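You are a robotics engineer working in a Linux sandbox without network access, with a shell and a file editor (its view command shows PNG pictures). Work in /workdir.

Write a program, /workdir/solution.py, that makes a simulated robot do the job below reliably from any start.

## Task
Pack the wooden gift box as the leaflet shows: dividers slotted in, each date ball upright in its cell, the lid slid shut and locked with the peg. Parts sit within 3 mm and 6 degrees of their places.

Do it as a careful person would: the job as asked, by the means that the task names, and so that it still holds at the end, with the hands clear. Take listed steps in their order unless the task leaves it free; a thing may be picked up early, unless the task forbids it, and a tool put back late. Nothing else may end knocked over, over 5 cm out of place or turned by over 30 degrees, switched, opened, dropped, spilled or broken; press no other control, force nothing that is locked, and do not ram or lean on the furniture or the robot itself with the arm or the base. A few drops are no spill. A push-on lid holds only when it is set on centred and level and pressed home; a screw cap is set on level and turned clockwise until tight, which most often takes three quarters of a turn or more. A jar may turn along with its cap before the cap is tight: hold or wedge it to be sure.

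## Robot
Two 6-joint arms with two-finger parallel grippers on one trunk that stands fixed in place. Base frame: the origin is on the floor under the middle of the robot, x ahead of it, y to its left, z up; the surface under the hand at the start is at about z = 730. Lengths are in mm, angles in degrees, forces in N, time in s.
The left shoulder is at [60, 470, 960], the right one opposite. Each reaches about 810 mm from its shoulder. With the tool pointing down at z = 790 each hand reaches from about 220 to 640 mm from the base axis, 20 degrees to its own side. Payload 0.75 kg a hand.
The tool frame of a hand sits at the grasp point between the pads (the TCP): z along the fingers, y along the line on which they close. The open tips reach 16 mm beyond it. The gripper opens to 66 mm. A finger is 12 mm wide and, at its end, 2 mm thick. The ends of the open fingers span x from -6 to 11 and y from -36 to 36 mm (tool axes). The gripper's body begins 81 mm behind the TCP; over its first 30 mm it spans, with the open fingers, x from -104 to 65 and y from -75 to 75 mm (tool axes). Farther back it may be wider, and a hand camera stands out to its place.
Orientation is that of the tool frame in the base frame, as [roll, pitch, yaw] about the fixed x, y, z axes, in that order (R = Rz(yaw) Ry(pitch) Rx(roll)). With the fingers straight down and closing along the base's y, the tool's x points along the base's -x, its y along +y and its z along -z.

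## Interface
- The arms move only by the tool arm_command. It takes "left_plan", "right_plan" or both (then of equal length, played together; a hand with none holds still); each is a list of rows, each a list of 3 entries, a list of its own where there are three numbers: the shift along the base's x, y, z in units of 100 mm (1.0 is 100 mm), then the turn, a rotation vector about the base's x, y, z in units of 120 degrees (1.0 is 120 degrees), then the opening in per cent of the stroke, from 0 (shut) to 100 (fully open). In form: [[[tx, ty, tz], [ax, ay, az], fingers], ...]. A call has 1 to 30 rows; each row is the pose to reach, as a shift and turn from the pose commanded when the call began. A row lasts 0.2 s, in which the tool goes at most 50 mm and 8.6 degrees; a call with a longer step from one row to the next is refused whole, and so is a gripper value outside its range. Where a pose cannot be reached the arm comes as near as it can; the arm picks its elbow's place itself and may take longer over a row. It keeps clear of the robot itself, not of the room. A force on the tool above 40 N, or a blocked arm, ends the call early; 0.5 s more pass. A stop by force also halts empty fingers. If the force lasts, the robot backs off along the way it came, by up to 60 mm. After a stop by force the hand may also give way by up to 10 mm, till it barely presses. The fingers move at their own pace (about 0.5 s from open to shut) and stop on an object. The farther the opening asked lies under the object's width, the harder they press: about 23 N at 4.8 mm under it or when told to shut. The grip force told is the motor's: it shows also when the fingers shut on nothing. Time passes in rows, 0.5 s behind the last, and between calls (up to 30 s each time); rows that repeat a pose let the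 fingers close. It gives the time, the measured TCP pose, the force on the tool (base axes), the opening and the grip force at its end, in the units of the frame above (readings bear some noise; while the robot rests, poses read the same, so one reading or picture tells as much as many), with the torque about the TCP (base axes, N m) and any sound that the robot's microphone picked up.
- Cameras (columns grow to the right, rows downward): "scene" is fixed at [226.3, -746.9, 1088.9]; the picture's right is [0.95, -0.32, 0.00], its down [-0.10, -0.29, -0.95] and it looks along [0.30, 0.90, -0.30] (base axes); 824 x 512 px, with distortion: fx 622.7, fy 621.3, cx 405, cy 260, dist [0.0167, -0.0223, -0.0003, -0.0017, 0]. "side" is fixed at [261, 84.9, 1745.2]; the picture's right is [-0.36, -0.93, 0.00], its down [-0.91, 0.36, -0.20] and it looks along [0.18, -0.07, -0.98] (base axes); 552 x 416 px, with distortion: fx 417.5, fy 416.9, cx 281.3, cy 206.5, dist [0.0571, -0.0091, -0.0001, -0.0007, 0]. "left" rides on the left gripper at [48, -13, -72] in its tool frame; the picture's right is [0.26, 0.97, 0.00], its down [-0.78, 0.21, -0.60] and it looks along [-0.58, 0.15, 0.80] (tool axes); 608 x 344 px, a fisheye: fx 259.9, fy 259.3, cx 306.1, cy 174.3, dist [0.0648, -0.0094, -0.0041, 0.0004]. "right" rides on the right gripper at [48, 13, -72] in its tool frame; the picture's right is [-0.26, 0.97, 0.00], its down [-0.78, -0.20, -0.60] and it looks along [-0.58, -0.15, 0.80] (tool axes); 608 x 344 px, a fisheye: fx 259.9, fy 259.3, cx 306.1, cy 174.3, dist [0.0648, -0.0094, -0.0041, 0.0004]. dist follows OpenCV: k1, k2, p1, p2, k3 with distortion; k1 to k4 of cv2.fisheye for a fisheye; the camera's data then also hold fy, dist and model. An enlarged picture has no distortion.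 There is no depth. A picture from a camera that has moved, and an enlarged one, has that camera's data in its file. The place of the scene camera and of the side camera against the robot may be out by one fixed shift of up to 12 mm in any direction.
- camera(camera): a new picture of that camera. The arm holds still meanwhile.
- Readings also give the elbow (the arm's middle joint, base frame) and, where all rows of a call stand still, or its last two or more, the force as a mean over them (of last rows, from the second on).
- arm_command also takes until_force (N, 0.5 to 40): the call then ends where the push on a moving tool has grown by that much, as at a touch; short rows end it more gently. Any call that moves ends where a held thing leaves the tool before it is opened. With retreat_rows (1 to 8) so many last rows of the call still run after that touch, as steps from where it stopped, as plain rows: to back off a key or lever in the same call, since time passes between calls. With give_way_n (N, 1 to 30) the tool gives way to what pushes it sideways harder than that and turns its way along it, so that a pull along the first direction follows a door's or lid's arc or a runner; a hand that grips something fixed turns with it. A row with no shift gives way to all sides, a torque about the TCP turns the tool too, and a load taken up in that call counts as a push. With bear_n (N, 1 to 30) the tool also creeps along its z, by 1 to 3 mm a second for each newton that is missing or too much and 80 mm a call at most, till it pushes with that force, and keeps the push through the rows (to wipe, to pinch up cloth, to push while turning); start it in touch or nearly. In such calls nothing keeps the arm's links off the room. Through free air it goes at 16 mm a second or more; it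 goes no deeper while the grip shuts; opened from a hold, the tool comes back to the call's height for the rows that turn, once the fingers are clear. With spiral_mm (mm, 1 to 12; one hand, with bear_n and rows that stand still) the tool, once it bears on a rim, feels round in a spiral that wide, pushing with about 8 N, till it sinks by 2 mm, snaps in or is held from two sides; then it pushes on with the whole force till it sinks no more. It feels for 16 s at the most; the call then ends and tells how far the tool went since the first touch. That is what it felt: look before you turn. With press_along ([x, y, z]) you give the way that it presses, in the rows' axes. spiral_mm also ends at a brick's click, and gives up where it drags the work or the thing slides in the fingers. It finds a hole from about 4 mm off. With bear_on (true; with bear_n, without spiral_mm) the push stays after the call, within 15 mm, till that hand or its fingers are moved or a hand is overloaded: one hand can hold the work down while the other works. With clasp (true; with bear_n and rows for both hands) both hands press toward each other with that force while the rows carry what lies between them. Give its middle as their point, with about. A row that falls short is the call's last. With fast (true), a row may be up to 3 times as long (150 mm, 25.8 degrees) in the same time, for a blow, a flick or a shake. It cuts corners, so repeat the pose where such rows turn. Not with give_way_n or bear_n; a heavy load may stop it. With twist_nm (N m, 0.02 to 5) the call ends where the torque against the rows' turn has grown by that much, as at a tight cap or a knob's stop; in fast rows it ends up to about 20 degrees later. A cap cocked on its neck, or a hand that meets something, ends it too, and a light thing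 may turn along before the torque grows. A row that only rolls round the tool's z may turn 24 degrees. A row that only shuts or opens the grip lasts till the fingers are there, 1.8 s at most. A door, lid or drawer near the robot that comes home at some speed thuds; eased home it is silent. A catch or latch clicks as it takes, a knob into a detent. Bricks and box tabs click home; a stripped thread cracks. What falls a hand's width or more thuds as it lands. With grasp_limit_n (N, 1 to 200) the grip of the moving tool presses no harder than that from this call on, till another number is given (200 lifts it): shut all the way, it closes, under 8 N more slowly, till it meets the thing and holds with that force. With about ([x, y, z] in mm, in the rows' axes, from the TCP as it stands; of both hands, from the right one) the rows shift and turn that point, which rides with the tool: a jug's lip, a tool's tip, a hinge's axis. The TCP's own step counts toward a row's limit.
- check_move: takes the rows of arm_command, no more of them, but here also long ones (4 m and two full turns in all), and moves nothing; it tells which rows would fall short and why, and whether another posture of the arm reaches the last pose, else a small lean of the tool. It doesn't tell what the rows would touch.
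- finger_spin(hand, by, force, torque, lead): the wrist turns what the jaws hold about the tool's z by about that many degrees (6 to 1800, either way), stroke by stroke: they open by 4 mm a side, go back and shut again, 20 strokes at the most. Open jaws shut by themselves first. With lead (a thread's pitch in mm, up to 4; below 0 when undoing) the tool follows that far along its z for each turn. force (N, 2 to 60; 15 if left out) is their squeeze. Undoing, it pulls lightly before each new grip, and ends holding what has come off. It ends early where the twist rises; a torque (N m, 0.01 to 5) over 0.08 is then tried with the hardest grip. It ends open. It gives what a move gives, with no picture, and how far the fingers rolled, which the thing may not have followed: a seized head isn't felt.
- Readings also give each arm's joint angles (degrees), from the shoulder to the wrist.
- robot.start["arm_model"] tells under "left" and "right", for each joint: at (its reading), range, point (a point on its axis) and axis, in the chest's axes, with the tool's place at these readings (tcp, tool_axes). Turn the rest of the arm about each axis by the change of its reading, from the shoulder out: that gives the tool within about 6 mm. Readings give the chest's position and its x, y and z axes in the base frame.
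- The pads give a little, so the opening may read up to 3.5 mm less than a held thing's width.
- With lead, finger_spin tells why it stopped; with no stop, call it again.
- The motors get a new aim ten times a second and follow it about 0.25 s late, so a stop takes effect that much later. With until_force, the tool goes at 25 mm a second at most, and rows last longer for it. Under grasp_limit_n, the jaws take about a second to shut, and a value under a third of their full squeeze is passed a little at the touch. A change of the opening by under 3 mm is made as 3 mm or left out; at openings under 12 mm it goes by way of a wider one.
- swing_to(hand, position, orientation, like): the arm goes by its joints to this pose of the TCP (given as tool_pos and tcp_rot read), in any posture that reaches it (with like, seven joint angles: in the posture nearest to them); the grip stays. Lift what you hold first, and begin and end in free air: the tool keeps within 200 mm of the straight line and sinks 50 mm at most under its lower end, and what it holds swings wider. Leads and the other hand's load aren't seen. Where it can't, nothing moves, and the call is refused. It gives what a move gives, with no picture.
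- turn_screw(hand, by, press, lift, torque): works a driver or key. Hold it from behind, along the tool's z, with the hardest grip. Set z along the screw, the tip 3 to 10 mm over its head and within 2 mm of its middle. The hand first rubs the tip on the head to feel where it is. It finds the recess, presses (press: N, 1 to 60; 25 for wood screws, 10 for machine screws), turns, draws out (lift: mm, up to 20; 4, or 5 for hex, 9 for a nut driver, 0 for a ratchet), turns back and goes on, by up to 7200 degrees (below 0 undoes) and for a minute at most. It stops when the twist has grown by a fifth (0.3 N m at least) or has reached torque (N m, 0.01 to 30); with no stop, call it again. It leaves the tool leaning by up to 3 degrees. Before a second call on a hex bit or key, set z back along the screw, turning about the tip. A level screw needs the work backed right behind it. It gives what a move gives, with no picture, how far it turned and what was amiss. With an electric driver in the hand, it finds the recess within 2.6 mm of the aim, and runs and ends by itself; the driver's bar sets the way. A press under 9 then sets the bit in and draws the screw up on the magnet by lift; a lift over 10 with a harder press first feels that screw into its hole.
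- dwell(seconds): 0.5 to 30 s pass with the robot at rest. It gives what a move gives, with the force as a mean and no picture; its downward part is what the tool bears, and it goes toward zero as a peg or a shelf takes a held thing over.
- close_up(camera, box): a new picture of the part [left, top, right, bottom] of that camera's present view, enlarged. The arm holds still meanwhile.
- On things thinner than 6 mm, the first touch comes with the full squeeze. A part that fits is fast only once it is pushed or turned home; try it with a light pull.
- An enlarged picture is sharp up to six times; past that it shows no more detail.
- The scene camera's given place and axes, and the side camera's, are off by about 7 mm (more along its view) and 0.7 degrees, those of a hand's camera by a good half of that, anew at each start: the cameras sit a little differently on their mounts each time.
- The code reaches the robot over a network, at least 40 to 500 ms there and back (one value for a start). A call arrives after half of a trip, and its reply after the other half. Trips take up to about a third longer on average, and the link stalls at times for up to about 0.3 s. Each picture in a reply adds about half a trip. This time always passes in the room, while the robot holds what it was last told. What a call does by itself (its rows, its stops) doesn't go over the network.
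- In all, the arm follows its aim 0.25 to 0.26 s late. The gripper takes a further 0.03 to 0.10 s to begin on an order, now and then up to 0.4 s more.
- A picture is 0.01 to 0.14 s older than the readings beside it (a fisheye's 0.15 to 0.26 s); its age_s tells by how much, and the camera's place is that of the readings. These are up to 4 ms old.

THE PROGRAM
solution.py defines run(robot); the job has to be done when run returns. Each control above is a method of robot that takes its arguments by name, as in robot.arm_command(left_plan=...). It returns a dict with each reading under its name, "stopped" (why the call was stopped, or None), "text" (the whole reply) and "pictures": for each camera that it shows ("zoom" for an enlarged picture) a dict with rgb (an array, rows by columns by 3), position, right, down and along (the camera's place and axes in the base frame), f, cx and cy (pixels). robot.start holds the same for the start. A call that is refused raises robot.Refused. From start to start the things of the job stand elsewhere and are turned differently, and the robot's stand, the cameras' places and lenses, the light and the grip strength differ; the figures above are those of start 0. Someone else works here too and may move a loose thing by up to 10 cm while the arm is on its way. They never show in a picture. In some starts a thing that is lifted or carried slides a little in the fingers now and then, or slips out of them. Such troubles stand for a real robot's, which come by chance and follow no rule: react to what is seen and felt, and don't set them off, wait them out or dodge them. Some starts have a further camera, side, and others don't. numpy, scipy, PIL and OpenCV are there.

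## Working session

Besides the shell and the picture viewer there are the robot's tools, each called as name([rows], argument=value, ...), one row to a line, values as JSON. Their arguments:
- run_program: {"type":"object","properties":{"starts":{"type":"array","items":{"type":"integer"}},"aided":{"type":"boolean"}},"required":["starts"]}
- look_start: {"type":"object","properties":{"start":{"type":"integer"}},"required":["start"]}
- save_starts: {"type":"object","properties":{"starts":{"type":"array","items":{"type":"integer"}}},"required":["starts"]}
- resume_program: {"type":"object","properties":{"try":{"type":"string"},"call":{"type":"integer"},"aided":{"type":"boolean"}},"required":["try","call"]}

Start 0 reads:
clock: 0.0
left_tool_pos: [334.6, 112.4, 997.5]
left_tcp_rot: [179.2, -0.5, 179.9]
left_contact_force: [-0.8, -1.5, 0.4]
left_ft_torque: [0.03, 0.03, -0.03]
left_opening: 65.9
left_grasp_force: 0.1
left_joint angles: [52.5, 19.3, 0.0, 75.7, -0.1, 85.9, 52.4]
left_elbow: [154.0, 346.7, 1223.0]
right_tool_pos: [349.9, -227.2, 999.1]
right_tcp_rot: [-179.6, -0.6, -179.8]
right_contact_force: [0.1, -0.1, 0.3]
right_ft_torque: [0.01, -0.08, 0.0]
right_opening: 65.9
right_grasp_force: 0.0
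right_joint angles: [39.9, 5.1, 0.0, 95.5, 0.1, 80.2, 39.7]
right_elbow: [125.9, -414.9, 1254.0]
chest position: [0.1, 0.2, 959.8]
chest axes: [[1.0, 0.0004, 0.0], [-0.0004, 1.0, 0.0], [0.0, 0.0, 1.0]]
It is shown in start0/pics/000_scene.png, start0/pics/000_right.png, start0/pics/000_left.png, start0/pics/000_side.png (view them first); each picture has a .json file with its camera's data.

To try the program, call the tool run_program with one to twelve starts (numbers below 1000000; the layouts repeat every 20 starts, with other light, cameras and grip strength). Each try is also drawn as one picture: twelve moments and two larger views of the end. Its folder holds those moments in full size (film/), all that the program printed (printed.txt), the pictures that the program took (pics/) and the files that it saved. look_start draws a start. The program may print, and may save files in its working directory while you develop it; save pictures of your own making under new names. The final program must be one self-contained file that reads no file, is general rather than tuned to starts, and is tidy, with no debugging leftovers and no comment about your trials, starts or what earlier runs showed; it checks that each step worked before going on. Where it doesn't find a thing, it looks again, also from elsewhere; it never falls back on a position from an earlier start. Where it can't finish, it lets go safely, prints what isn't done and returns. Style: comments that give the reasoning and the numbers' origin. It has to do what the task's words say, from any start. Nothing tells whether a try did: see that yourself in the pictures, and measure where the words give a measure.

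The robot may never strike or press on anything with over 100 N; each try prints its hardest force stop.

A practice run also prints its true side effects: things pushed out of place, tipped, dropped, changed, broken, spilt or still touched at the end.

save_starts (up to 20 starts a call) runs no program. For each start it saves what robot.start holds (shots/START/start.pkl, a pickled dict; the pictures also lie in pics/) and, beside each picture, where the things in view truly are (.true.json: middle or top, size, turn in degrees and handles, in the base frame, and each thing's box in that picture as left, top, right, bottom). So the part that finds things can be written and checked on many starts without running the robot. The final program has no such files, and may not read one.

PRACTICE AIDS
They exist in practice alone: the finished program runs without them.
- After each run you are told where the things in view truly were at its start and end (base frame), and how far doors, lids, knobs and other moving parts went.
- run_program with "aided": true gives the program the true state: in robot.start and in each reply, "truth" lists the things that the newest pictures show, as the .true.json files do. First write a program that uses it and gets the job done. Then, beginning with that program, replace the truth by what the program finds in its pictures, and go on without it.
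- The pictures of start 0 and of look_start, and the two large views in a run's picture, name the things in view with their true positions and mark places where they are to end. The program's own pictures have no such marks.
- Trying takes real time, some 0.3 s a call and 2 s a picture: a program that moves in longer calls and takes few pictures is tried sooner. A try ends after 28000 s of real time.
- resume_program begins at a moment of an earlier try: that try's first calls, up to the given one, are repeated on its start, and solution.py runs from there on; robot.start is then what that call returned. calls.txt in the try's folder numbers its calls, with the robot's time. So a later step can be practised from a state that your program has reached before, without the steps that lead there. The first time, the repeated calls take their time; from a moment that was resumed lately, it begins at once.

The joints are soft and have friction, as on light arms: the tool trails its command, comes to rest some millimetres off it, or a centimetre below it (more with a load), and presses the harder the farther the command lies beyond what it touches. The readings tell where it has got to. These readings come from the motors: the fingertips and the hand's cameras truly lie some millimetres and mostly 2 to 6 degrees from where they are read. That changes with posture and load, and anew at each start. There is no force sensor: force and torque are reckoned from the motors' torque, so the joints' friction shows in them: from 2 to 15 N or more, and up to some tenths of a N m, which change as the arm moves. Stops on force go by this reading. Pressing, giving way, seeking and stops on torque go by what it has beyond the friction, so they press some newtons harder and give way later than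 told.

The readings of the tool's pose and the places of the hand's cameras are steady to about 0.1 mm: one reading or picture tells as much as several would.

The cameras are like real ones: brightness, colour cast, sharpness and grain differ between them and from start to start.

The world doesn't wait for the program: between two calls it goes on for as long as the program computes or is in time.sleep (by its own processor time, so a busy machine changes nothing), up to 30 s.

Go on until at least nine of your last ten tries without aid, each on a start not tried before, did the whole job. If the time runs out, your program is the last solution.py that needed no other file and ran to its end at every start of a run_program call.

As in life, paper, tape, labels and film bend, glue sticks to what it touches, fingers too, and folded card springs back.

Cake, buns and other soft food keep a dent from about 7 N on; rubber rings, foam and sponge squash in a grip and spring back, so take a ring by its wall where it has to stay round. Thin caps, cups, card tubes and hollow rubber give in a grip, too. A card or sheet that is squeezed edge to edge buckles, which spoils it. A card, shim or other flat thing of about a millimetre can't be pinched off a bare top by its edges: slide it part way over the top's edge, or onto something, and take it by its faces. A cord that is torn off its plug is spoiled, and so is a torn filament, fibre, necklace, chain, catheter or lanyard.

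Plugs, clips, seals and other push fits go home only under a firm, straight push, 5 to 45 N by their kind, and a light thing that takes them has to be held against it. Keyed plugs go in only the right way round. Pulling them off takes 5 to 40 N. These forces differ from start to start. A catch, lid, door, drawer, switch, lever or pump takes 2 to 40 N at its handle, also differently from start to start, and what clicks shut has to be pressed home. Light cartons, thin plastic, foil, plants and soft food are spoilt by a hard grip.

```bash
cd /workdir; ls -laR . | head -50; cat start0/pics/*.json; nproc; python3 -c "import cv2, numpy, scipy; print(cv2.__version__, numpy.__version__, scipy.__version__)"
```

```text
.:
total 16
drwxr-xr-x  4 agent agent 4096 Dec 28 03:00 .
drwxr-xr-x 22 root  root  4096 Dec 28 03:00 ..
drwxr-xr-x  2 agent agent 4096 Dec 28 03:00 pics
drwxr-xr-x  3 agent agent 4096 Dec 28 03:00 start0

./pics:
total 8
drwxr-xr-x 2 agent agent 4096 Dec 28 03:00 .
drwxr-xr-x 4 agent agent 4096 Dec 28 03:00 ..

./start0:
total 12
drwxr-xr-x 3 agent agent 4096 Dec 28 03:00 .
drwxr-xr-x 4 agent agent 4096 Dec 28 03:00 ..
drwxr-xr-x 2 agent agent 4096 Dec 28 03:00 pics

./start0/pics:
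total 1480
drwxr-xr-x 2 agent agent   4096 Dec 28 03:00 .
drwxr-xr-x 3 agent agent   4096 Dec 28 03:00 ..
-rw-r--r-- 1 agent agent    272 Jan  1  1970 000_left.json
-rw-r--r-- 1 agent agent 281369 Jan  1  1970 000_left.png
-rw-r--r-- 1 agent agent    270 Jan  1  1970 000_right.json
-rw-r--r-- 1 agent agent 288074 Jan  1  1970 000_right.png
-rw-r--r-- 1 agent agent    275 Jan  1  1970 000_scene.json
-rw-r--r-- 1 agent agent 602746 Jan  1  1970 000_scene.png
-rw-r--r-- 1 agent agent    276 Jan  1  1970 000_side.json
-rw-r--r-- 1 agent agent 309674 Jan  1  1970 000_side.png
{"position": [286.7, 97.8, 1070.1], "right": [-0.2524, 0.9675, 0.0161], "down": [0.7817, 0.1941, 0.5927], "along": [0.5703, 0.1621, -0.8053], "f": 259.9, "cx": 306.1, "cy": 174.3, "fy": 259.3, "dist": [0.0648, -0.0094, -0.0041, 0.0004], "model": "fisheye", "age_s": 0.175}{"position": [302.3, -213.7, 1071.9], "right": [0.2531, 0.9674, -0.01], "down": [0.783, -0.1988, 0.5894], "along": [0.5682, -0.157, -0.8078], "f": 259.9, "cx": 306.1, "cy": 174.3, "fy": 259.3, "dist": [0.0648, -0.0094, -0.0041, 0.0004], "model": "fisheye", "age_s": 0.2}{"position": [226.3, -746.9, 1088.9], "right": [0.9482, -0.3176, 0.0], "down": [-0.0959, -0.2863, -0.9533], "along": [0.3028, 0.904, -0.302], "f": 622.7, "cx": 405.0, "cy": 260.0, "fy": 621.3, "dist": [0.0167, -0.0223, -0.0003, -0.0017, 0], "model": "radial", "age_s": 0.108}{"position": [261.0, 84.9, 1745.2], "right": [-0.3636, -0.9315, 0.0], "down": [-0.9134, 0.3566, -0.1963], "along": [0.1829, -0.0714, -0.9805], "f": 417.5, "cx": 281.3, "cy": 206.5, "fy": 416.9, "dist": [0.0571, -0.0091, -0.0001, -0.0007, 0], "model": "radial", "age_s": 0.091}2
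4.12.0 2.3.5 1.16.1
```

View /workdir/start0/pics/000_scene.png

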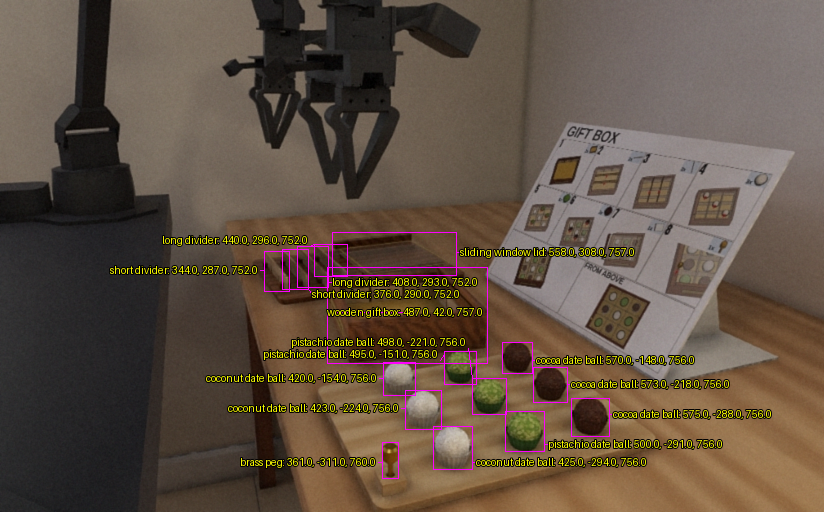

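View /workdir/start0/pics/000_right.png

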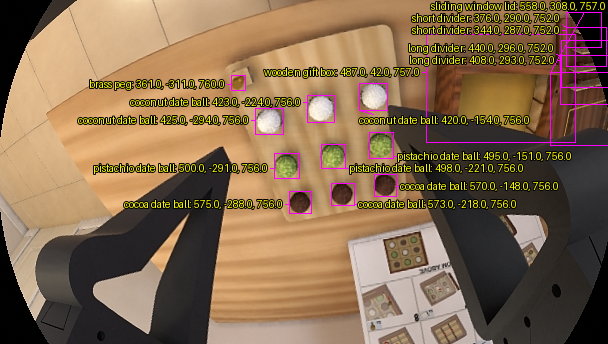

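View /workdir/start0/pics/000_left.png

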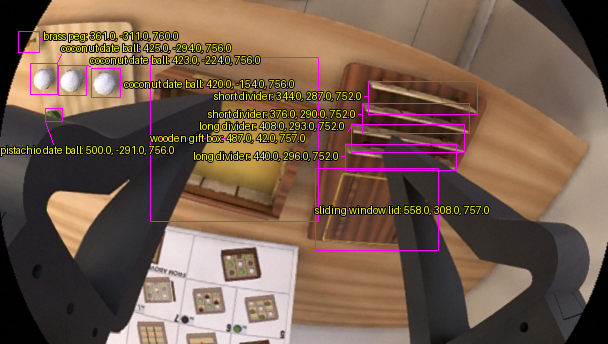

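View /workdir/start0/pics/000_side.png

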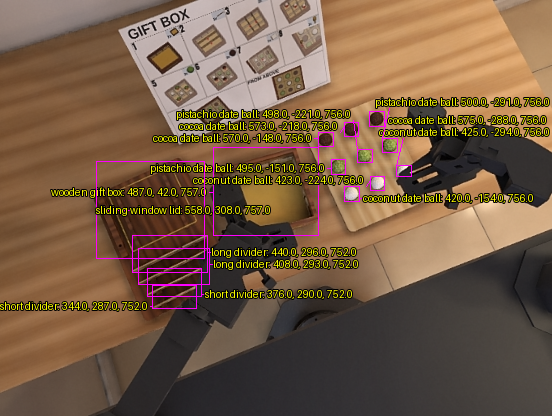

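save_starts(starts=[0,1,2,3,4,5,6,7,8,9,10,11,12,13,14,15,16,17,18,19])

```text
shots/0: start.pkl, pics/000_scene.true.json, pics/000_right.true.json, pics/000_left.true.json, pics/000_side.true.json
shots/1: start.pkl, pics/000_scene.true.json, pics/000_right.true.json, pics/000_left.true.json, pics/000_side.true.json
shots/2: start.pkl, pics/000_scene.true.json, pics/000_right.true.json, pics/000_left.true.json, pics/000_side.true.json
shots/3: start.pkl, pics/000_scene.true.json, pics/000_right.true.json, pics/000_left.true.json, pics/000_side.true.json
shots/4: start.pkl, pics/000_scene.true.json, pics/000_right.true.json, pics/000_left.true.json, pics/000_side.true.json
shots/5: start.pkl, pics/000_scene.true.json, pics/000_right.true.json, pics/000_left.true.json, pics/000_side.true.json
shots/6: start.pkl, pics/000_scene.true.json, pics/000_right.true.json, pics/000_left.true.json, pics/000_side.true.json
shots/7: start.pkl, pics/000_scene.true.json, pics/000_right.true.json, pics/000_left.true.json, pics/000_side.true.json
shots/8: start.pkl, pics/000_scene.true.json, pics/000_right.true.json, pics/000_left.true.json, pics/000_side.true.json
shots/9: start.pkl, pics/000_scene.true.json, pics/000_right.true.json, pics/000_left.true.json, pics/000_side.true.json
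shots/10: start.pkl, pics/000_scene.true.json, pics/000_right.true.json, pics/000_left.true.json, pics/000_side.true.json
shots/11: start.pkl, pics/000_scene.true.json, pics/000_right.true.json, pics/000_left.true.json, pics/000_side.true.json
shots/12: start.pkl, pics/000_scene.true.json, pics/000_right.true.json, pics/000_left.true.json, pics/000_side.true.json
shots/13: start.pkl, pics/000_scene.true.json, pics/000_right.true.json, pics/000_left.true.json, pics/000_side.true.json
shots/14: start.pkl, pics/000_scene.true.json, pics/000_right.true.json, pics/000_left.true.json, pics/000_side.true.json
shots/15: start.pkl, pics/000_scene.true.json, pics/000_right.true.json, pics/000_left.true.json, pics/000_side.true.json
shots/16: start.pkl, pics/000_scene.true.json, pics/000_right.true.json, pics/000_left.true.json, pics/000_side.true.json
shots/17: start.pkl, pics/000_scene.true.json, pics/000_right.true.json, pics/000_left.true.json, pics/000_side.true.json
shots/18: start.pkl, pics/000_scene.true.json, pics/000_right.true.json, pics/000_left.true.json, pics/000_side.true.json
shots/19: start.pkl, pics/000_scene.true.json, pics/000_right.true.json, pics/000_left.true.json, pics/000_side.true.json
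```

```bash
cd /workdir; ls shots/0 shots/0/pics; python3 -c "
import pickle, json
s=pickle.load(open('shots/0/start.pkl','rb'))
for k,v in s.items():
    if k=='pictures':
        for c,p in v.items(): print(c,{a:(b if a!='rgb' else b.shape) for a,b in p.items()})
    else: print(k,':',v)
t=json.load(open('shots/0/pics/000_scene.true.json'))
print(type(t))
for x in (t if isinstance(t,list) else t.items()): print(x)
"
```

```text
shots/0:
pics
start.pkl

shots/0/pics:
000_left.json
000_left.png
000_left.true.json
000_right.json
000_right.png
000_right.true.json
000_scene.json
000_scene.png
000_scene.true.json
000_side.json
000_side.png
000_side.true.json
stopped : None
text : clock: 0.0
left_tool_pos: [334.6, 112.4, 997.5]
left_tcp_rot: [179.2, -0.5, 179.9]
left_contact_force: [-0.8, -1.5, 0.4]
left_ft_torque: [0.03, 0.03, -0.03]
left_opening: 65.9
left_grasp_force: 0.1
left_joint angles: [52.5, 19.3, 0.0, 75.7, -0.1, 85.9, 52.4]
left_elbow: [154.0, 346.7, 1223.0]
right_tool_pos: [349.9, -227.2, 999.1]
right_tcp_rot: [-179.6, -0.6, -179.8]
right_contact_force: [0.1, -0.1, 0.3]
right_ft_torque: [0.01, -0.08, 0.0]
right_opening: 65.9
right_grasp_force: 0.0
right_joint angles: [39.9, 5.1, 0.0, 95.5, 0.1, 80.2, 39.7]
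right_elbow: [125.9, -414.9, 1254.0]
chest position: [0.1, 0.2, 959.8]
chest axes: [[1.0, 0.0004, 0.0], [-0.0004, 1.0, 0.0], [0.0, 0.0, 1.0]]
clock : 0.0
left_tool_pos : [334.6, 112.4, 997.5]
left_tcp_rot : [179.2, -0.5, 179.9]
left_contact_force : [-0.8, -1.5, 0.4]
left_ft_torque : [0.03, 0.03, -0.03]
left_opening : 65.9
left_grasp_force : 0.1
left_joint angles : [52.5, 19.3, 0.0, 75.7, -0.1, 85.9, 52.4]
left_elbow : [154.0, 346.7, 1223.0]
right_tool_pos : [349.9, -227.2, 999.1]
right_tcp_rot : [-179.6, -0.6, -179.8]
right_contact_force : [0.1, -0.1, 0.3]
right_ft_torque : [0.01, -0.08, 0.0]
right_opening : 65.9
right_grasp_force : 0.0
right_joint angles : [39.9, 5.1, 0.0, 95.5, 0.1, 80.2, 39.7]
right_elbow : [125.9, -414.9, 1254.0]
chest position : [0.1, 0.2, 959.8]
chest axes : [[1.0, 0.0004, 0.0], [-0.0004, 1.0, 0.0], [0.0, 0.0, 1.0]]
scene {'position': array([ 226.3, -746.9, 1088.9]), 'right': array([ 0.9482, -0.3176,  0.    ]), 'down': array([-0.0959, -0.2863, -0.9533]), 'along': array([ 0.3028,  0.904 , -0.302 ]), 'f': 622.7, 'cx': 405.0, 'cy': 260.0, 'fy': 621.3, 'dist': array([ 0.0167, -0.0223, -0.0003, -0.0017,  0.    ]), 'model': 'radial', 'age_s': 0.108, 'rgb': (512, 824, 3)}
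right {'position': array([ 302.3, -213.7, 1071.9]), 'right': array([ 0.2531,  0.9674, -0.01  ]), 'down': array([ 0.783 , -0.1988,  0.5894]), 'along': array([ 0.5682, -0.157 , -0.8078]), 'f': 259.9, 'cx': 306.1, 'cy': 174.3, 'fy': 259.3, 'dist': array([ 0.0648, -0.0094, -0.0041,  0.0004]), 'model': 'fisheye', 'age_s': 0.2, 'rgb': (344, 608, 3)}
left {'position': array([ 286.7,   97.8, 1070.1]), 'right': array([-0.2524,  0.9675,  0.0161]), 'down': array([0.7817, 0.1941, 0.5927]), 'along': array([ 0.5703,  0.1621, -0.8053]), 'f': 259.9, 'cx': 306.1, 'cy': 174.3, 'fy': 259.3, 'dist': array([ 0.0648, -0.0094, -0.0041,  0.0004]), 'model': 'fisheye', 'age_s': 0.175, 'rgb': (344, 608, 3)}
side {'position': array([ 261. ,   84.9, 1745.2]), 'right': array([-0.3636, -0.9315,  0.    ]), 'down': array([-0.9134,  0.3566, -0.1963]), 'along': array([ 0.1829, -0.0714, -0.9805]), 'f': 417.5, 'cx': 281.3, 'cy': 206.5, 'fy': 416.9, 'dist': array([ 0.0571, -0.0091, -0.0001, -0.0007,  0.    ]), 'model': 'radial', 'age_s': 0.091, 'rgb': (416, 552, 3)}
arm_model : {'left': {'at': [52.55, 19.33, 0.0, 75.7, -0.07, 85.91, 52.35], 'range': [[-175.0, 175.0], [-104.0, 70.0], [0.0, 0.0], [2.0, 178.0], [-175.0, 175.0], [-105.0, 126.0], [-175.0, 175.0]], 'point': [[60.0, 470.0, -48.1], [60.0, 470.0, 0.0], [60.0, 470.0, 0.0], [154.5, 346.6, 263.4], [275.7, 188.4, 245.8], [336.3, 109.3, 237.1], [335.3, 110.8, 132.3]], 'axis': [[0.0, 0.0, -1.0], [0.7939, 0.6081, 0.0], [0.0, 0.0, 0.0], [0.7939, 0.6081, 0.0], [-0.6057, 0.7908, 0.0877], [0.794, 0.608, 0.0013], [0.009, -0.0139, 0.9999]], 'slides': [False, False, False, False, False, False, False], 'tcp': [334.5, 112.1, 37.4], 'tool_axes': [[-1.0, 0.0027, 0.0082], [0.0028, 0.9999, 0.0139], [-0.0082, 0.0139, -0.9999]]}, 'right': {'at': [39.93, 5.06, 0.0, 95.49,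 0.07, 80.24, 39.66], 'range': [[-175.0, 175.0], [-104.0, 70.0], [0.0, 0.0], [2.0, 178.0], [-175.0, 175.0], [-105.0, 126.0], [-175.0, 175.0]], 'point': [[60.0, -470.0, -48.0], [60.0, -470.0, 0.0], [60.0, -470.0, 0.0], [125.8, -415.0, 293.6], [276.5, -288.8, 257.0], [351.9, -225.7, 238.7], [350.8, -226.5, 133.9]], 'axis': [[0.0, 0.0, 1.0], [-0.6418, 0.7668, 0.0], [0.0, 0.0, 0.0], [-0.6418, 0.7668, 0.0], [0.7539, 0.631, -0.183], [-0.6417, 0.767, 0.0012], [-0.0113, -0.0079, -0.9999]], 'slides': [False, False, False, False, False, False, False], 'tcp': [349.8, -227.2, 39.0], 'tool_axes': [[-0.9999, -0.0037, 0.0105], [-0.0038, 1.0, -0.0078], [-0.0105, -0.0079, -0.9999]]}}
<class 'dict'>
('time_s', 0.0)
('things', [{'name': 'wooden gift box', 'centre': [487.0, 42.0, 757.0], 'size': [205.0, 182.0, 55.0], 'yaw': -94.0, 'tilt': 0, 'foot_top_z': [730.0, 785.0], 'box': [327, 267, 487, 363]}, {'name': 'long divider', 'centre': [408.0, 293.0, 752.0], 'size': [181.0, 3.0, 24.0], 'yaw': -85.0, 'tilt': 0, 'foot_top_z': [740.0, 764.0], 'box': [297, 246, 328, 287]}, {'name': 'short divider', 'centre': [344.0, 287.0, 752.0], 'size': [163.0, 3.0, 24.0], 'yaw': -85.0, 'tilt': 0, 'foot_top_z': [740.0, 764.0], 'box': [264, 251, 289, 291]}, {'name': 'long divider', 'centre': [440.0, 296.0, 752.0], 'size': [181.0, 3.0, 24.0], 'yaw': -85.0, 'tilt': 0, 'foot_top_z': [740.0, 764.0], 'box': [314, 244, 347, 276]}, {'name': 'short divider', 'centre': [376.0, 290.0, 752.0], 'size': [163.0, 3.0, 24.0], 'yaw': -85.0, 'tilt': 0, 'foot_top_z': [740.0, 764.0], 'box': [282, 249, 308, 289]}, {'name': 'coconut date ball', 'centre': [420.0, -154.0, 756.0], 'size': [35.0, 35.0, 33.0], 'yaw': -88.0, 'tilt': 0, 'foot_top_z': [740.0, 773.0], 'box': [383, 362, 415, 395]}, {'name': 'coconut date ball', 'centre': [423.0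, -224.0, 756.0], 'size': [35.0, 35.0, 33.0], 'yaw': -88.0, 'tilt': 0, 'foot_top_z': [740.0, 773.0], 'box': [405, 390, 441, 429]}, {'name': 'coconut date ball', 'centre': [425.0, -294.0, 756.0], 'size': [35.0, 35.0, 33.0], 'yaw': -88.0, 'tilt': 0, 'foot_top_z': [740.0, 773.0], 'box': [433, 426, 472, 469]}, {'name': 'pistachio date ball', 'centre': [495.0, -151.0, 756.0], 'size': [35.0, 35.0, 33.0], 'yaw': -88.0, 'tilt': 0, 'foot_top_z': [740.0, 773.0], 'box': [444, 351, 476, 384]}, {'name': 'pistachio date ball', 'centre': [498.0, -221.0, 756.0], 'size': [35.0, 35.0, 33.0], 'yaw': -88.0, 'tilt': 0, 'foot_top_z': [740.0, 773.0], 'box': [472, 378, 506, 414]}, {'name': 'pistachio date ball', 'centre': [500.0, -291.0, 756.0], 'size': [35.0, 35.0, 33.0], 'yaw': -88.0, 'tilt': 0, 'foot_top_z': [740.0, 773.0], 'box': [505, 411, 544, 451]}, {'name': 'cocoa date ball', 'centre': [570.0, -148.0, 756.0], 'size': [35.0, 35.0, 33.0], 'yaw': -88.0, 'tilt': 0, 'foot_top_z': [740.0, 773.0], 'box': [502, 342, 532, 373]}, {'name': 'cocoa date ball', 'centre': [573.0, -218.0, 756.0], 'size': [35.0, 35.0, 33.0], 'yaw': -88.0, 'tilt': 0, 'foot_top_z': [740.0, 773.0], 'box': [533, 367, 567, 402]}, {'name': 'cocoa date ball', 'centre': [575.0, -288.0, 756.0], 'size': [35.0, 35.0, 33.0], 'yaw': -88.0, 'tilt': 0, 'foot_top_z': [740.0, 773.0], 'box': [571, 398, 609, 436]}, {'name': 'sliding window lid', 'centre': [558.0, 308.0, 757.0], 'size': [199.0, 170.0, 14.0], 'yaw': -85.0, 'tilt': 0, 'foot_top_z': [750.0, 764.0], 'box': [332, 232, 456, 275]}, {'name': 'brass peg', 'centre': [361.0, -311.0, 760.0], 'size': [14.0, 14.0, 40.0], 'yaw': -88.0, 'tilt': 0, 'foot_top_z': [740.0, 780.0], 'box': [382, 442, 398, 478]}])
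```

```bash
cd /workdir; python3 -c "
import pickle, json, os
for i in range(20):
    s=pickle.load(open(f'shots/{i}/start.pkl','rb'))
    th={}
    for c in ['scene','side','left','right']:
        f=f'shots/{i}/pics/000_{c}.true.json'
        if os.path.exists(f):
            for t in json.load(open(f))['things']:
                th[(t['name'],tuple(t['centre']))]=t
    print('==',i,list(s['pictures']),s['left_tool_pos'],s['right_tool_pos'],s['chest position'],'scene',s['pictures']['scene']['position'],s['pictures']['scene']['along'], s['arm_model']['left']['point'][1])
    for k,t in sorted(th.items()):
        if 'ball' in k[0]: continue
        print('   ',t['name'],t['centre'],t['size'],t['yaw'],t['foot_top_z'])
    print('   ',[(t['name'][:3],int(t['centre'][0]),int(t['centre'][1])) for k,t in sorted(th.items()) if 'ball' in k[0]], [ (t['size'],t['foot_top_z']) for k,t in th.items() if 'ball' in k[0]][0])
"
```

```text
== 0 ['scene', 'right', 'left', 'side'] [334.6, 112.4, 997.5] [349.9, -227.2, 999.1] [0.1, 0.2, 959.8] scene [ 226.3 -746.9 1088.9] [ 0.3028  0.904  -0.302 ] [60.0, 470.0, 0.0]
    brass peg [361.0, -311.0, 760.0] [14.0, 14.0, 40.0] -88.0 [740.0, 780.0]
    long divider [408.0, 293.0, 752.0] [181.0, 3.0, 24.0] -85.0 [740.0, 764.0]
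    long divider [440.0, 296.0, 752.0] [181.0, 3.0, 24.0] -85.0 [740.0, 764.0]
    short divider [344.0, 287.0, 752.0] [163.0, 3.0, 24.0] -85.0 [740.0, 764.0]
    short divider [376.0, 290.0, 752.0] [163.0, 3.0, 24.0] -85.0 [740.0, 764.0]
    sliding window lid [558.0, 308.0, 757.0] [199.0, 170.0, 14.0] -85.0 [750.0, 764.0]
    wooden gift box [487.0, 42.0, 757.0] [205.0, 182.0, 55.0] -94.0 [730.0, 785.0]
    [('coc', 570, -148), ('coc', 573, -218), ('coc', 575, -288), ('coc', 420, -154), ('coc', 423, -224), ('coc', 425, -294), ('pis', 495, -151), ('pis', 498, -221), ('pis', 500, -291)] ([35.0, 35.0, 33.0], [740.0, 773.0])
== 1 ['scene', 'right', 'left', 'side'] [342.4, 83.5, 1027.8] [350.9, -275.0, 984.6] [0.0, -0.0, 960.2] scene [  182.2 -1110.4  1111.4] [ 0.2358  0.9453 -0.2254] [60.0, 470.0, 0.0]
    brass peg [382.0, -302.0, 760.0] [14.0, 14.0, 40.0] -88.0 [740.0, 780.0]
    long divider [397.0, 274.0, 752.0] [181.0, 3.0, 24.0] -89.0 [740.0, 764.0]
    long divider [429.0, 274.0, 752.0] [181.0, 3.0, 24.0] -89.0 [740.0, 764.0]
    short divider [333.0, 273.0, 752.0] [163.0, 3.0, 24.0] -89.0 [740.0, 764.0]
    short divider [365.0, 273.0, 752.0] [163.0, 3.0, 24.0] -89.0 [740.0, 764.0]
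    sliding window lid [548.0, 276.0, 757.0] [199.0, 170.0, 14.0] -89.0 [750.0, 764.0]
    wooden gift box [535.0, 36.0, 757.0] [205.0, 182.0, 55.0] -88.0 [730.0, 785.0]
    [('coc', 593, -141), ('coc', 595, -211), ('coc', 597, -281), ('coc', 443, -145), ('coc', 445, -215), ('coc', 447, -285), ('pis', 518, -143), ('pis', 520, -213), ('pis', 522, -283)] ([35.0, 35.0, 33.0], [740.0, 773.0])
== 2 ['scene', 'right', 'left', 'side'] [344.4, 74.2, 1015.8] [388.5, -283.1, 1083.2] [0.1, -0.1, 960.2] scene [  94.2 -698.  1157.8] [ 0.4234  0.8282 -0.3672] [60.0, 470.0, 0.0]
    brass peg [377.0, -291.0, 760.0] [14.0, 14.0, 40.0] -92.0 [740.0, 780.0]
    long divider [403.0, 330.0, 752.0] [181.0, 3.0, 24.0] -93.0 [740.0, 764.0]
    long divider [435.0, 328.0, 752.0] [181.0, 3.0, 24.0] -93.0 [740.0, 764.0]
    short divider [339.0, 333.0, 752.0] [163.0, 3.0, 24.0] -93.0 [740.0, 764.0]
    short divider [371.0, 331.0, 752.0] [163.0, 3.0, 24.0] -93.0 [740.0, 764.0]
    sliding window lid [554.0, 322.0, 757.0] [199.0, 170.0, 14.0] -93.0 [750.0, 764.0]
    wooden gift box [505.0, 56.0, 757.0] [205.0, 182.0, 55.0] -91.0 [730.0, 785.0]
    [('coc', 593, -284), ('coc', 595, -214), ('coc', 598, -144), ('coc', 443, -278), ('coc', 446, -208), ('coc', 448, -138), ('pis', 518, -281), ('pis', 520, -211), ('pis', 523, -141)] ([35.0, 35.0, 33.0], [740.0, 773.0])
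== 3 ['scene', 'right', 'left', 'side'] [276.6, 83.0, 1069.6] [315.9, -156.8, 1035.0] [-0.0, -0.1, 960.1] scene [ 171.2 -670.4 1249.2] [ 0.3262  0.781  -0.5325] [60.0, 470.0, 0.0]
    brass peg [383.0, -291.0, 760.0] [14.0, 14.0, 40.0] -90.0 [740.0, 780.0]
    long divider [419.0, 290.0, 752.0] [181.0, 3.0, 24.0] -90.0 [740.0, 764.0]
    long divider [451.0, 290.0, 752.0] [181.0, 3.0, 24.0] -90.0 [740.0, 764.0]
    short divider [355.0, 290.0, 752.0] [163.0, 3.0, 24.0] -90.0 [740.0, 764.0]
    short divider [387.0, 290.0, 752.0] [163.0, 3.0, 24.0] -90.0 [740.0, 764.0]
    sliding window lid [570.0, 290.0, 757.0] [199.0, 170.0, 14.0] -90.0 [750.0, 764.0]
    wooden gift box [479.0, 50.0, 757.0] [205.0, 182.0, 55.0] -89.0 [730.0, 785.0]
    [('coc', 598, -275), ('coc', 598, -205), ('coc', 598, -135), ('coc', 448, -275), ('coc', 448, -205), ('coc', 448, -135), ('pis', 523, -275), ('pis', 523, -205), ('pis', 523, -135)] ([35.0, 35.0, 33.0], [740.0, 773.0])
== 4 ['scene', 'right', 'left', 'side'] [280.8, 66.4, 1078.7] [332.1, -254.3, 1066.9] [-0.1, 0.0, 960.0] scene [ 323.6 -723.1 1267.8] [ 0.1628  0.8345 -0.5263] [60.0, 470.0, 0.0]
    brass peg [369.0, -315.0, 760.0] [14.0, 14.0, 40.0] -89.0 [740.0, 780.0]
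    long divider [403.0, 321.0, 752.0] [181.0, 3.0, 24.0] -95.0 [740.0, 764.0]
    long divider [435.0, 318.0, 752.0] [181.0, 3.0, 24.0] -95.0 [740.0, 764.0]
    short divider [340.0, 327.0, 752.0] [163.0, 3.0, 24.0] -95.0 [740.0, 764.0]
    short divider [371.0, 324.0, 752.0] [163.0, 3.0, 24.0] -95.0 [740.0, 764.0]
    sliding window lid [554.0, 307.0, 757.0] [199.0, 170.0, 14.0] -95.0 [750.0, 764.0]
    wooden gift box [535.0, 20.0, 757.0] [205.0, 182.0, 55.0] -99.0 [730.0, 785.0]
    [('coc', 581, -156), ('coc', 582, -226), ('coc', 584, -296), ('coc', 431, -158), ('coc', 432, -228), ('coc', 434, -298), ('pis', 506, -157), ('pis', 507, -227), ('pis', 509, -297)] ([35.0, 35.0, 33.0], [740.0, 773.0])
== 5 ['scene', 'right', 'left', 'side'] [339.5, 95.6, 1043.3] [309.6, -169.0, 1077.3] [0.1, -0.1, 960.0] scene [ 248.7 -767.7 1051.6] [ 0.284   0.9282 -0.2403] [60.0, 470.0, 0.0]
    brass peg [373.0, -298.0, 760.0] [14.0, 14.0, 40.0] -93.0 [740.0, 780.0]
    long divider [411.0, 308.0, 752.0] [181.0, 3.0, 24.0] -88.0 [740.0, 764.0]
    long divider [443.0, 309.0, 752.0] [181.0, 3.0, 24.0] -88.0 [740.0, 764.0]
    short divider [347.0, 306.0, 752.0] [163.0, 3.0, 24.0] -88.0 [740.0, 764.0]
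    short divider [379.0, 307.0, 752.0] [163.0, 3.0, 24.0] -88.0 [740.0, 764.0]
    sliding window lid [562.0, 313.0, 757.0] [199.0, 170.0, 14.0] -88.0 [750.0, 764.0]
    wooden gift box [537.0, 49.0, 757.0] [205.0, 182.0, 55.0] -80.0 [730.0, 785.0]
    [('coc', 589, -293), ('coc', 592, -223), ('coc', 595, -153), ('coc', 439, -286), ('coc', 442, -216), ('coc', 445, -146), ('pis', 514, -289), ('pis', 517, -219), ('pis', 520, -150)] ([35.0, 35.0, 33.0], [740.0, 773.0])
== 6 ['scene', 'right', 'left', 'side'] [275.6, 86.5, 1064.7] [356.8, -216.3, 1000.2] [-0.0, -0.0, 960.0] scene [  39.9 -668.7 1135.9] [ 0.5619  0.7536 -0.3411] [60.0, 470.0, 0.0]
    brass peg [396.0, -314.0, 760.0] [14.0, 14.0, 40.0] -88.0 [740.0, 780.0]
    long divider [408.0, 321.0, 752.0] [181.0, 3.0, 24.0] -93.0 [740.0, 764.0]
    long divider [440.0, 319.0, 752.0] [181.0, 3.0, 24.0] -93.0 [740.0, 764.0]
    short divider [344.0, 325.0, 752.0] [163.0, 3.0, 24.0] -93.0 [740.0, 764.0]
    short divider [376.0, 323.0, 752.0] [163.0, 3.0, 24.0] -93.0 [740.0, 764.0]
    sliding window lid [558.0, 312.0, 757.0] [199.0, 170.0, 14.0] -93.0 [750.0, 764.0]
    wooden gift box [495.0, 45.0, 757.0] [205.0, 182.0, 55.0] -104.0 [730.0, 785.0]
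    [('coc', 605, -151), ('coc', 608, -221), ('coc', 610, -291), ('coc', 455, -156), ('coc', 458, -226), ('coc', 461, -296), ('pis', 530, -153), ('pis', 533, -223), ('pis', 536, -293)] ([35.0, 35.0, 33.0], [740.0, 773.0])
== 7 ['scene', 'right', 'left', 'side'] [333.5, 112.6, 1000.0] [362.5, -207.2, 1017.6] [-0.0, -0.1, 960.0] scene [ 211.5 -733.1 1092.1] [ 0.3107  0.9024 -0.2987] [60.0, 470.0, 0.0]
    brass peg [371.0, -292.0, 760.0] [14.0, 14.0, 40.0] -90.0 [740.0, 780.0]
    long divider [408.0, 309.0, 752.0] [181.0, 3.0, 24.0] -96.0 [740.0, 764.0]
    long divider [439.0, 306.0, 752.0] [181.0, 3.0, 24.0] -96.0 [740.0, 764.0]
    short divider [344.0, 316.0, 752.0] [163.0, 3.0, 24.0] -96.0 [740.0, 764.0]
    short divider [376.0, 313.0, 752.0] [163.0, 3.0, 24.0] -96.0 [740.0, 764.0]
    sliding window lid [558.0, 294.0, 757.0] [199.0, 170.0, 14.0] -96.0 [750.0, 764.0]
    wooden gift box [497.0, 41.0, 757.0] [205.0, 182.0, 55.0] -97.0 [730.0, 785.0]
    [('coc', 587, -279), ('coc', 587, -209), ('coc', 588, -139), ('coc', 437, -277), ('coc', 437, -207), ('coc', 438, -137), ('pis', 512, -278), ('pis', 512, -208), ('pis', 513, -138)] ([35.0, 35.0, 33.0], [740.0, 773.0])
== 8 ['scene', 'right', 'left', 'side'] [336.4, 106.0, 1013.6] [353.4, -222.3, 998.3] [0.2, -0.1, 960.1] scene [ 255.8 -741.3 1170.6] [ 0.2761  0.8508 -0.447 ] [60.0, 470.0, 0.0]
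    brass peg [366.0, -317.0, 760.0] [14.0, 14.0, 40.0] -86.0 [740.0, 780.0]
    long divider [410.0, 295.0, 752.0] [181.0, 3.0, 24.0] -96.0 [740.0, 764.0]
    long divider [442.0, 291.0, 752.0] [181.0, 3.0, 24.0] -96.0 [740.0, 764.0]
    short divider [346.0, 301.0, 752.0] [163.0, 3.0, 24.0] -96.0 [740.0, 764.0]
    short divider [378.0, 298.0, 752.0] [163.0, 3.0, 24.0] -96.0 [740.0, 764.0]
    sliding window lid [560.0, 280.0, 757.0] [199.0, 170.0, 14.0] -96.0 [750.0, 764.0]
    wooden gift box [532.0, 29.0, 757.0] [205.0, 182.0, 55.0] -95.0 [730.0, 785.0]
    [('coc', 568, -146), ('coc', 573, -216), ('coc', 579, -286), ('coc', 418, -158), ('coc', 424, -228), ('coc', 429, -297), ('pis', 493, -152), ('pis', 499, -222), ('pis', 504, -292)] ([35.0, 35.0, 33.0], [740.0, 773.0])
== 9 ['scene', 'right', 'left', 'side'] [280.9, 65.5, 1080.2] [352.6, -223.7, 1057.3] [-0.1, -0.0, 960.0] scene [ 476.6 -770.1 1102.9] [ 0.009   0.9497 -0.3131] [60.0, 470.0, 0.0]
    brass peg [377.0, -302.0, 760.0] [14.0, 14.0, 40.0] -88.0 [740.0, 780.0]
    long divider [401.0, 326.0, 752.0] [181.0, 3.0, 24.0] -93.0 [740.0, 764.0]
    long divider [433.0, 324.0, 752.0] [181.0, 3.0, 24.0] -93.0 [740.0, 764.0]
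    short divider [338.0, 329.0, 752.0] [163.0, 3.0, 24.0] -93.0 [740.0, 764.0]
    short divider [369.0, 327.0, 752.0] [163.0, 3.0, 24.0] -93.0 [740.0, 764.0]
    sliding window lid [552.0, 319.0, 757.0] [199.0, 170.0, 14.0] -93.0 [750.0, 764.0]
    wooden gift box [474.0, 68.0, 757.0] [205.0, 182.0, 55.0] -94.0 [730.0, 785.0]
    [('coc', 588, -142), ('coc', 590, -212), ('coc', 592, -282), ('coc', 438, -146), ('coc', 440, -216), ('coc', 442, -286), ('pis', 513, -144), ('pis', 515, -214), ('pis', 517, -284)] ([35.0, 35.0, 33.0], [740.0, 773.0])
== 10 ['scene', 'right', 'left', 'side'] [348.2, 55.9, 1023.2] [374.3, -183.9, 1020.3] [0.1, 0.1, 959.9] scene [ 155.4 -708.3 1159.4] [ 0.3637  0.852  -0.3765] [60.0, 470.0, 0.0]
    brass peg [380.0, -286.0, 760.0] [14.0, 14.0, 40.0] -92.0 [740.0, 780.0]
    long divider [408.0, 307.0, 752.0] [181.0, 3.0, 24.0] -89.0 [740.0, 764.0]
    long divider [440.0, 307.0, 752.0] [181.0, 3.0, 24.0] -89.0 [740.0, 764.0]
    short divider [344.0, 306.0, 752.0] [163.0, 3.0, 24.0] -89.0 [740.0, 764.0]
    short divider [376.0, 306.0, 752.0] [163.0, 3.0, 24.0] -89.0 [740.0, 764.0]
    sliding window lid [559.0, 309.0, 757.0] [199.0, 170.0, 14.0] -89.0 [750.0, 764.0]
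    wooden gift box [537.0, 31.0, 757.0] [205.0, 182.0, 55.0] -93.0 [730.0, 785.0]
    [('coc', 596, -278), ('coc', 598, -208), ('coc', 600, -138), ('coc', 446, -273), ('coc', 448, -203), ('coc', 450, -133), ('pis', 521, -276), ('pis', 523, -206), ('pis', 525, -136)] ([35.0, 35.0, 33.0], [740.0, 773.0])
== 11 ['scene', 'right', 'left', 'side'] [337.4, 102.6, 1024.9] [376.6, -247.8, 1065.6] [0.2, 0.0, 960.0] scene [   83.3 -1068.1  1198.6] [ 0.3139  0.9005 -0.3008] [60.0, 470.0, 0.0]
    brass peg [384.0, -311.0, 760.0] [14.0, 14.0, 40.0] -90.0 [740.0, 780.0]
    long divider [410.0, 318.0, 752.0] [181.0, 3.0, 24.0] -92.0 [740.0, 764.0]
    long divider [442.0, 317.0, 752.0] [181.0, 3.0, 24.0] -92.0 [740.0, 764.0]
    short divider [346.0, 319.0, 752.0] [163.0, 3.0, 24.0] -92.0 [740.0, 764.0]
    short divider [378.0, 319.0, 752.0] [163.0, 3.0, 24.0] -92.0 [740.0, 764.0]
    sliding window lid [561.0, 314.0, 757.0] [199.0, 170.0, 14.0] -92.0 [750.0, 764.0]
    wooden gift box [479.0, 31.0, 757.0] [205.0, 182.0, 55.0] -81.0 [730.0, 785.0]
    [('coc', 599, -296), ('coc', 599, -226), ('coc', 599, -156), ('coc', 449, -296), ('coc', 449, -226), ('coc', 449, -156), ('pis', 524, -296), ('pis', 524, -226), ('pis', 524, -156)] ([35.0, 35.0, 33.0], [740.0, 773.0])
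== 12 ['scene', 'right', 'left', 'side'] [337.3, 101.6, 1009.8] [386.7, -291.6, 1065.9] [-0.0, -0.0, 960.0] scene [ 178.7 -730.9 1107.9] [ 0.3463  0.8731 -0.3431] [60.0, 470.0, 0.0]
    brass peg [378.0, -294.0, 760.0] [14.0, 14.0, 40.0] -93.0 [740.0, 780.0]
    long divider [411.0, 268.0, 752.0] [181.0, 3.0, 24.0] -89.0 [740.0, 764.0]
    long divider [443.0, 269.0, 752.0] [181.0, 3.0, 24.0] -89.0 [740.0, 764.0]
    short divider [347.0, 267.0, 752.0] [163.0, 3.0, 24.0] -89.0 [740.0, 764.0]
    short divider [379.0, 268.0, 752.0] [163.0, 3.0, 24.0] -89.0 [740.0, 764.0]
    sliding window lid [562.0, 271.0, 757.0] [199.0, 170.0, 14.0] -89.0 [750.0, 764.0]
    wooden gift box [530.0, 31.0, 757.0] [205.0, 182.0, 55.0] -92.0 [730.0, 785.0]
    [('coc', 594, -289), ('coc', 597, -219), ('coc', 600, -149), ('coc', 444, -282), ('coc', 447, -212), ('coc', 450, -142), ('pis', 519, -285), ('pis', 522, -215), ('pis', 525, -146)] ([35.0, 35.0, 33.0], [740.0, 773.0])
== 13 ['scene', 'right', 'left', 'side'] [276.2, 83.1, 1058.5] [370.1, -192.6, 1013.5] [-0.1, 0.0, 960.0] scene [  71.6 -648.8 1212.4] [ 0.5123  0.722  -0.4651] [60.0, 470.0, 0.0]
    brass peg [394.0, -317.0, 760.0] [14.0, 14.0, 40.0] -86.0 [740.0, 780.0]
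    long divider [408.0, 299.0, 752.0] [181.0, 3.0, 24.0] -92.0 [740.0, 764.0]
    long divider [440.0, 298.0, 752.0] [181.0, 3.0, 24.0] -92.0 [740.0, 764.0]
    short divider [344.0, 300.0, 752.0] [163.0, 3.0, 24.0] -92.0 [740.0, 764.0]
    short divider [376.0, 299.0, 752.0] [163.0, 3.0, 24.0] -92.0 [740.0, 764.0]
    sliding window lid [559.0, 295.0, 757.0] [199.0, 170.0, 14.0] -92.0 [750.0, 764.0]
    wooden gift box [519.0, 34.0, 757.0] [205.0, 182.0, 55.0] -99.0 [730.0, 785.0]
    [('coc', 596, -146), ('coc', 602, -215), ('coc', 607, -285), ('coc', 447, -157), ('coc', 452, -227), ('coc', 458, -297), ('pis', 522, -151), ('pis', 527, -221), ('pis', 533, -291)] ([35.0, 35.0, 33.0], [740.0, 773.0])
== 14 ['scene', 'right', 'left', 'side'] [345.0, 72.4, 1016.7] [397.8, -271.3, 1026.3] [0.0, 0.0, 959.9] scene [ 277.6 -761.4 1044.5] [ 0.2379  0.9432 -0.2321] [60.0, 470.0, 0.0]
    brass peg [366.0, -286.0, 760.0] [14.0, 14.0, 40.0] -93.0 [740.0, 780.0]
    long divider [408.0, 326.0, 752.0] [181.0, 3.0, 24.0] -91.0 [740.0, 764.0]
    long divider [440.0, 326.0, 752.0] [181.0, 3.0, 24.0] -91.0 [740.0, 764.0]
    short divider [344.0, 327.0, 752.0] [163.0, 3.0, 24.0] -91.0 [740.0, 764.0]
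    short divider [376.0, 326.0, 752.0] [163.0, 3.0, 24.0] -91.0 [740.0, 764.0]
    sliding window lid [559.0, 325.0, 757.0] [199.0, 170.0, 14.0] -91.0 [750.0, 764.0]
    wooden gift box [522.0, 66.0, 757.0] [205.0, 182.0, 55.0] -80.0 [730.0, 785.0]
    [('coc', 581, -283), ('coc', 585, -213), ('coc', 589, -143), ('coc', 432, -275), ('coc', 435, -205), ('coc', 439, -135), ('pis', 507, -279), ('pis', 510, -209), ('pis', 514, -139)] ([35.0, 35.0, 33.0], [740.0, 773.0])
== 15 ['scene', 'right', 'left', 'side'] [278.2, 78.4, 1066.5] [388.0, -310.9, 1017.6] [0.1, -0.1, 960.1] scene [ 242.2 -753.7 1080.2] [ 0.2838  0.9041 -0.3194] [60.0, 470.0, 0.0]
    brass peg [361.0, -307.0, 760.0] [14.0, 14.0, 40.0] -90.0 [740.0, 780.0]
    long divider [404.0, 315.0, 752.0] [181.0, 3.0, 24.0] -87.0 [740.0, 764.0]
    long divider [436.0, 317.0, 752.0] [181.0, 3.0, 24.0] -87.0 [740.0, 764.0]
    short divider [340.0, 313.0, 752.0] [163.0, 3.0, 24.0] -87.0 [740.0, 764.0]
    short divider [372.0, 314.0, 752.0] [163.0, 3.0, 24.0] -87.0 [740.0, 764.0]
    sliding window lid [555.0, 322.0, 757.0] [199.0, 170.0, 14.0] -87.0 [750.0, 764.0]
    wooden gift box [539.0, 28.0, 757.0] [205.0, 182.0, 55.0] -100.0 [730.0, 785.0]
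    [('coc', 576, -293), ('coc', 576, -223), ('coc', 576, -153), ('coc', 426, -292), ('coc', 426, -222), ('coc', 426, -152), ('pis', 501, -293), ('pis', 501, -223), ('pis', 501, -153)] ([35.0, 35.0, 33.0], [740.0, 773.0])
== 16 ['scene', 'right', 'left', 'side'] [281.1, 64.8, 1068.4] [364.1, -250.4, 1080.9] [0.0, 0.2, 959.9] scene [ 166.4 -698.9 1204.4] [ 0.337   0.8232 -0.457 ] [60.0, 470.0, 0.0]
    brass peg [365.0, -298.0, 760.0] [14.0, 14.0, 40.0] -92.0 [740.0, 780.0]
    long divider [412.0, 311.0, 752.0] [181.0, 3.0, 24.0] -88.0 [740.0, 764.0]
    long divider [444.0, 312.0, 752.0] [181.0, 3.0, 24.0] -88.0 [740.0, 764.0]
    short divider [348.0, 308.0, 752.0] [163.0, 3.0, 24.0] -88.0 [740.0, 764.0]
    short divider [380.0, 309.0, 752.0] [163.0, 3.0, 24.0] -88.0 [740.0, 764.0]
    sliding window lid [563.0, 318.0, 757.0] [199.0, 170.0, 14.0] -88.0 [750.0, 764.0]
    wooden gift box [509.0, 62.0, 757.0] [205.0, 182.0, 55.0] -96.0 [730.0, 785.0]
    [('coc', 581, -291), ('coc', 583, -221), ('coc', 586, -151), ('coc', 431, -286), ('coc', 433, -216), ('coc', 436, -146), ('pis', 506, -288), ('pis', 508, -218), ('pis', 511, -148)] ([35.0, 35.0, 33.0], [740.0, 773.0])
== 17 ['scene', 'right', 'left', 'side'] [340.5, 92.0, 1030.0] [306.5, -175.6, 1079.2] [0.2, -0.0, 960.0] scene [ 121.1 -681.4 1205.9] [ 0.3853  0.8077 -0.4463] [60.0, 470.0, 0.0]
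    brass peg [359.0, -310.0, 760.0] [14.0, 14.0, 40.0] -91.0 [740.0, 780.0]
    long divider [403.0, 326.0, 752.0] [181.0, 3.0, 24.0] -90.0 [740.0, 764.0]
    long divider [435.0, 326.0, 752.0] [181.0, 3.0, 24.0] -90.0 [740.0, 764.0]
    short divider [339.0, 326.0, 752.0] [163.0, 3.0, 24.0] -90.0 [740.0, 764.0]
    short divider [371.0, 326.0, 752.0] [163.0, 3.0, 24.0] -90.0 [740.0, 764.0]
    sliding window lid [554.0, 326.0, 757.0] [199.0, 170.0, 14.0] -90.0 [750.0, 764.0]
    wooden gift box [497.0, 79.0, 757.0] [205.0, 182.0, 55.0] -91.0 [730.0, 785.0]
    [('coc', 574, -298), ('coc', 575, -228), ('coc', 576, -158), ('coc', 424, -296), ('coc', 425, -226), ('coc', 426, -156), ('pis', 499, -297), ('pis', 500, -227), ('pis', 501, -157)] ([35.0, 35.0, 33.0], [740.0, 773.0])
== 18 ['scene', 'right', 'left', 'side'] [343.1, 80.4, 1021.5] [390.1, -233.1, 1027.4] [0.0, -0.2, 960.1] scene [  61.5 -638.8 1200.9] [ 0.5346  0.7247 -0.4348] [60.0, 470.0, 0.0]
    brass peg [377.0, -303.0, 760.0] [14.0, 14.0, 40.0] -91.0 [740.0, 780.0]
    long divider [414.0, 270.0, 752.0] [181.0, 3.0, 24.0] -86.0 [740.0, 764.0]
    long divider [446.0, 272.0, 752.0] [181.0, 3.0, 24.0] -86.0 [740.0, 764.0]
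    short divider [350.0, 266.0, 752.0] [163.0, 3.0, 24.0] -86.0 [740.0, 764.0]
    short divider [382.0, 268.0, 752.0] [163.0, 3.0, 24.0] -86.0 [740.0, 764.0]
    sliding window lid [565.0, 280.0, 757.0] [199.0, 170.0, 14.0] -86.0 [750.0, 764.0]
    wooden gift box [533.0, 18.0, 757.0] [205.0, 182.0, 55.0] -92.0 [730.0, 785.0]
    [('coc', 593, -291), ('coc', 594, -221), ('coc', 595, -151), ('coc', 443, -289), ('coc', 444, -219), ('coc', 445, -149), ('pis', 518, -290), ('pis', 519, -220), ('pis', 520, -150)] ([35.0, 35.0, 33.0], [740.0, 773.0])
== 19 ['scene', 'right', 'left', 'side'] [344.5, 72.3, 1022.7] [386.8, -223.7, 981.9] [-0.0, 0.1, 960.3] scene [ -24.4 -985.2 1316.5] [ 0.3897  0.8356 -0.3872] [60.0, 470.0, 0.0]
    brass peg [367.0, -284.0, 760.0] [14.0, 14.0, 40.0] -96.0 [740.0, 780.0]
    long divider [401.0, 272.0, 752.0] [181.0, 3.0, 24.0] -87.0 [740.0, 764.0]
    long divider [433.0, 274.0, 752.0] [181.0, 3.0, 24.0] -87.0 [740.0, 764.0]
    short divider [337.0, 268.0, 752.0] [163.0, 3.0, 24.0] -87.0 [740.0, 764.0]
    short divider [369.0, 270.0, 752.0] [163.0, 3.0, 24.0] -87.0 [740.0, 764.0]
    sliding window lid [552.0, 281.0, 757.0] [199.0, 170.0, 14.0] -87.0 [750.0, 764.0]
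    wooden gift box [520.0, 31.0, 757.0] [205.0, 182.0, 55.0] -90.0 [730.0, 785.0]
    [('coc', 583, -290), ('coc', 590, -220), ('coc', 597, -151), ('coc', 434, -275), ('coc', 440, -205), ('coc', 447, -136), ('pis', 508, -283), ('pis', 515, -213), ('pis', 522, -143)] ([35.0, 35.0, 33.0], [740.0, 773.0])
```

```bash
cd /workdir; python3 -c "
import pickle, cv2, numpy as np
ims=[]
for i in range(20):
    s=pickle.load(open(f'shots/{i}/start.pkl','rb'))
    im=s['pictures']['scene']['rgb'][:,:,::-1].copy()
    im=cv2.resize(im,(618,384),interpolation=cv2.INTER_AREA)
    cv2.putText(im,str(i),(5,25),0,0.9,(0,255,255),2)
    ims.append(im)
for k in range(0,20,9):
    g=ims[k:k+9]
    while len(g)<9: g.append(np.zeros_like(ims[0]))
    cv2.imwrite(f'pics/scenes{k}.png',np.vstack([np.hstack(g[j:j+3]) for j in (0,3,6)]))
"
```

```text
(no output)
```

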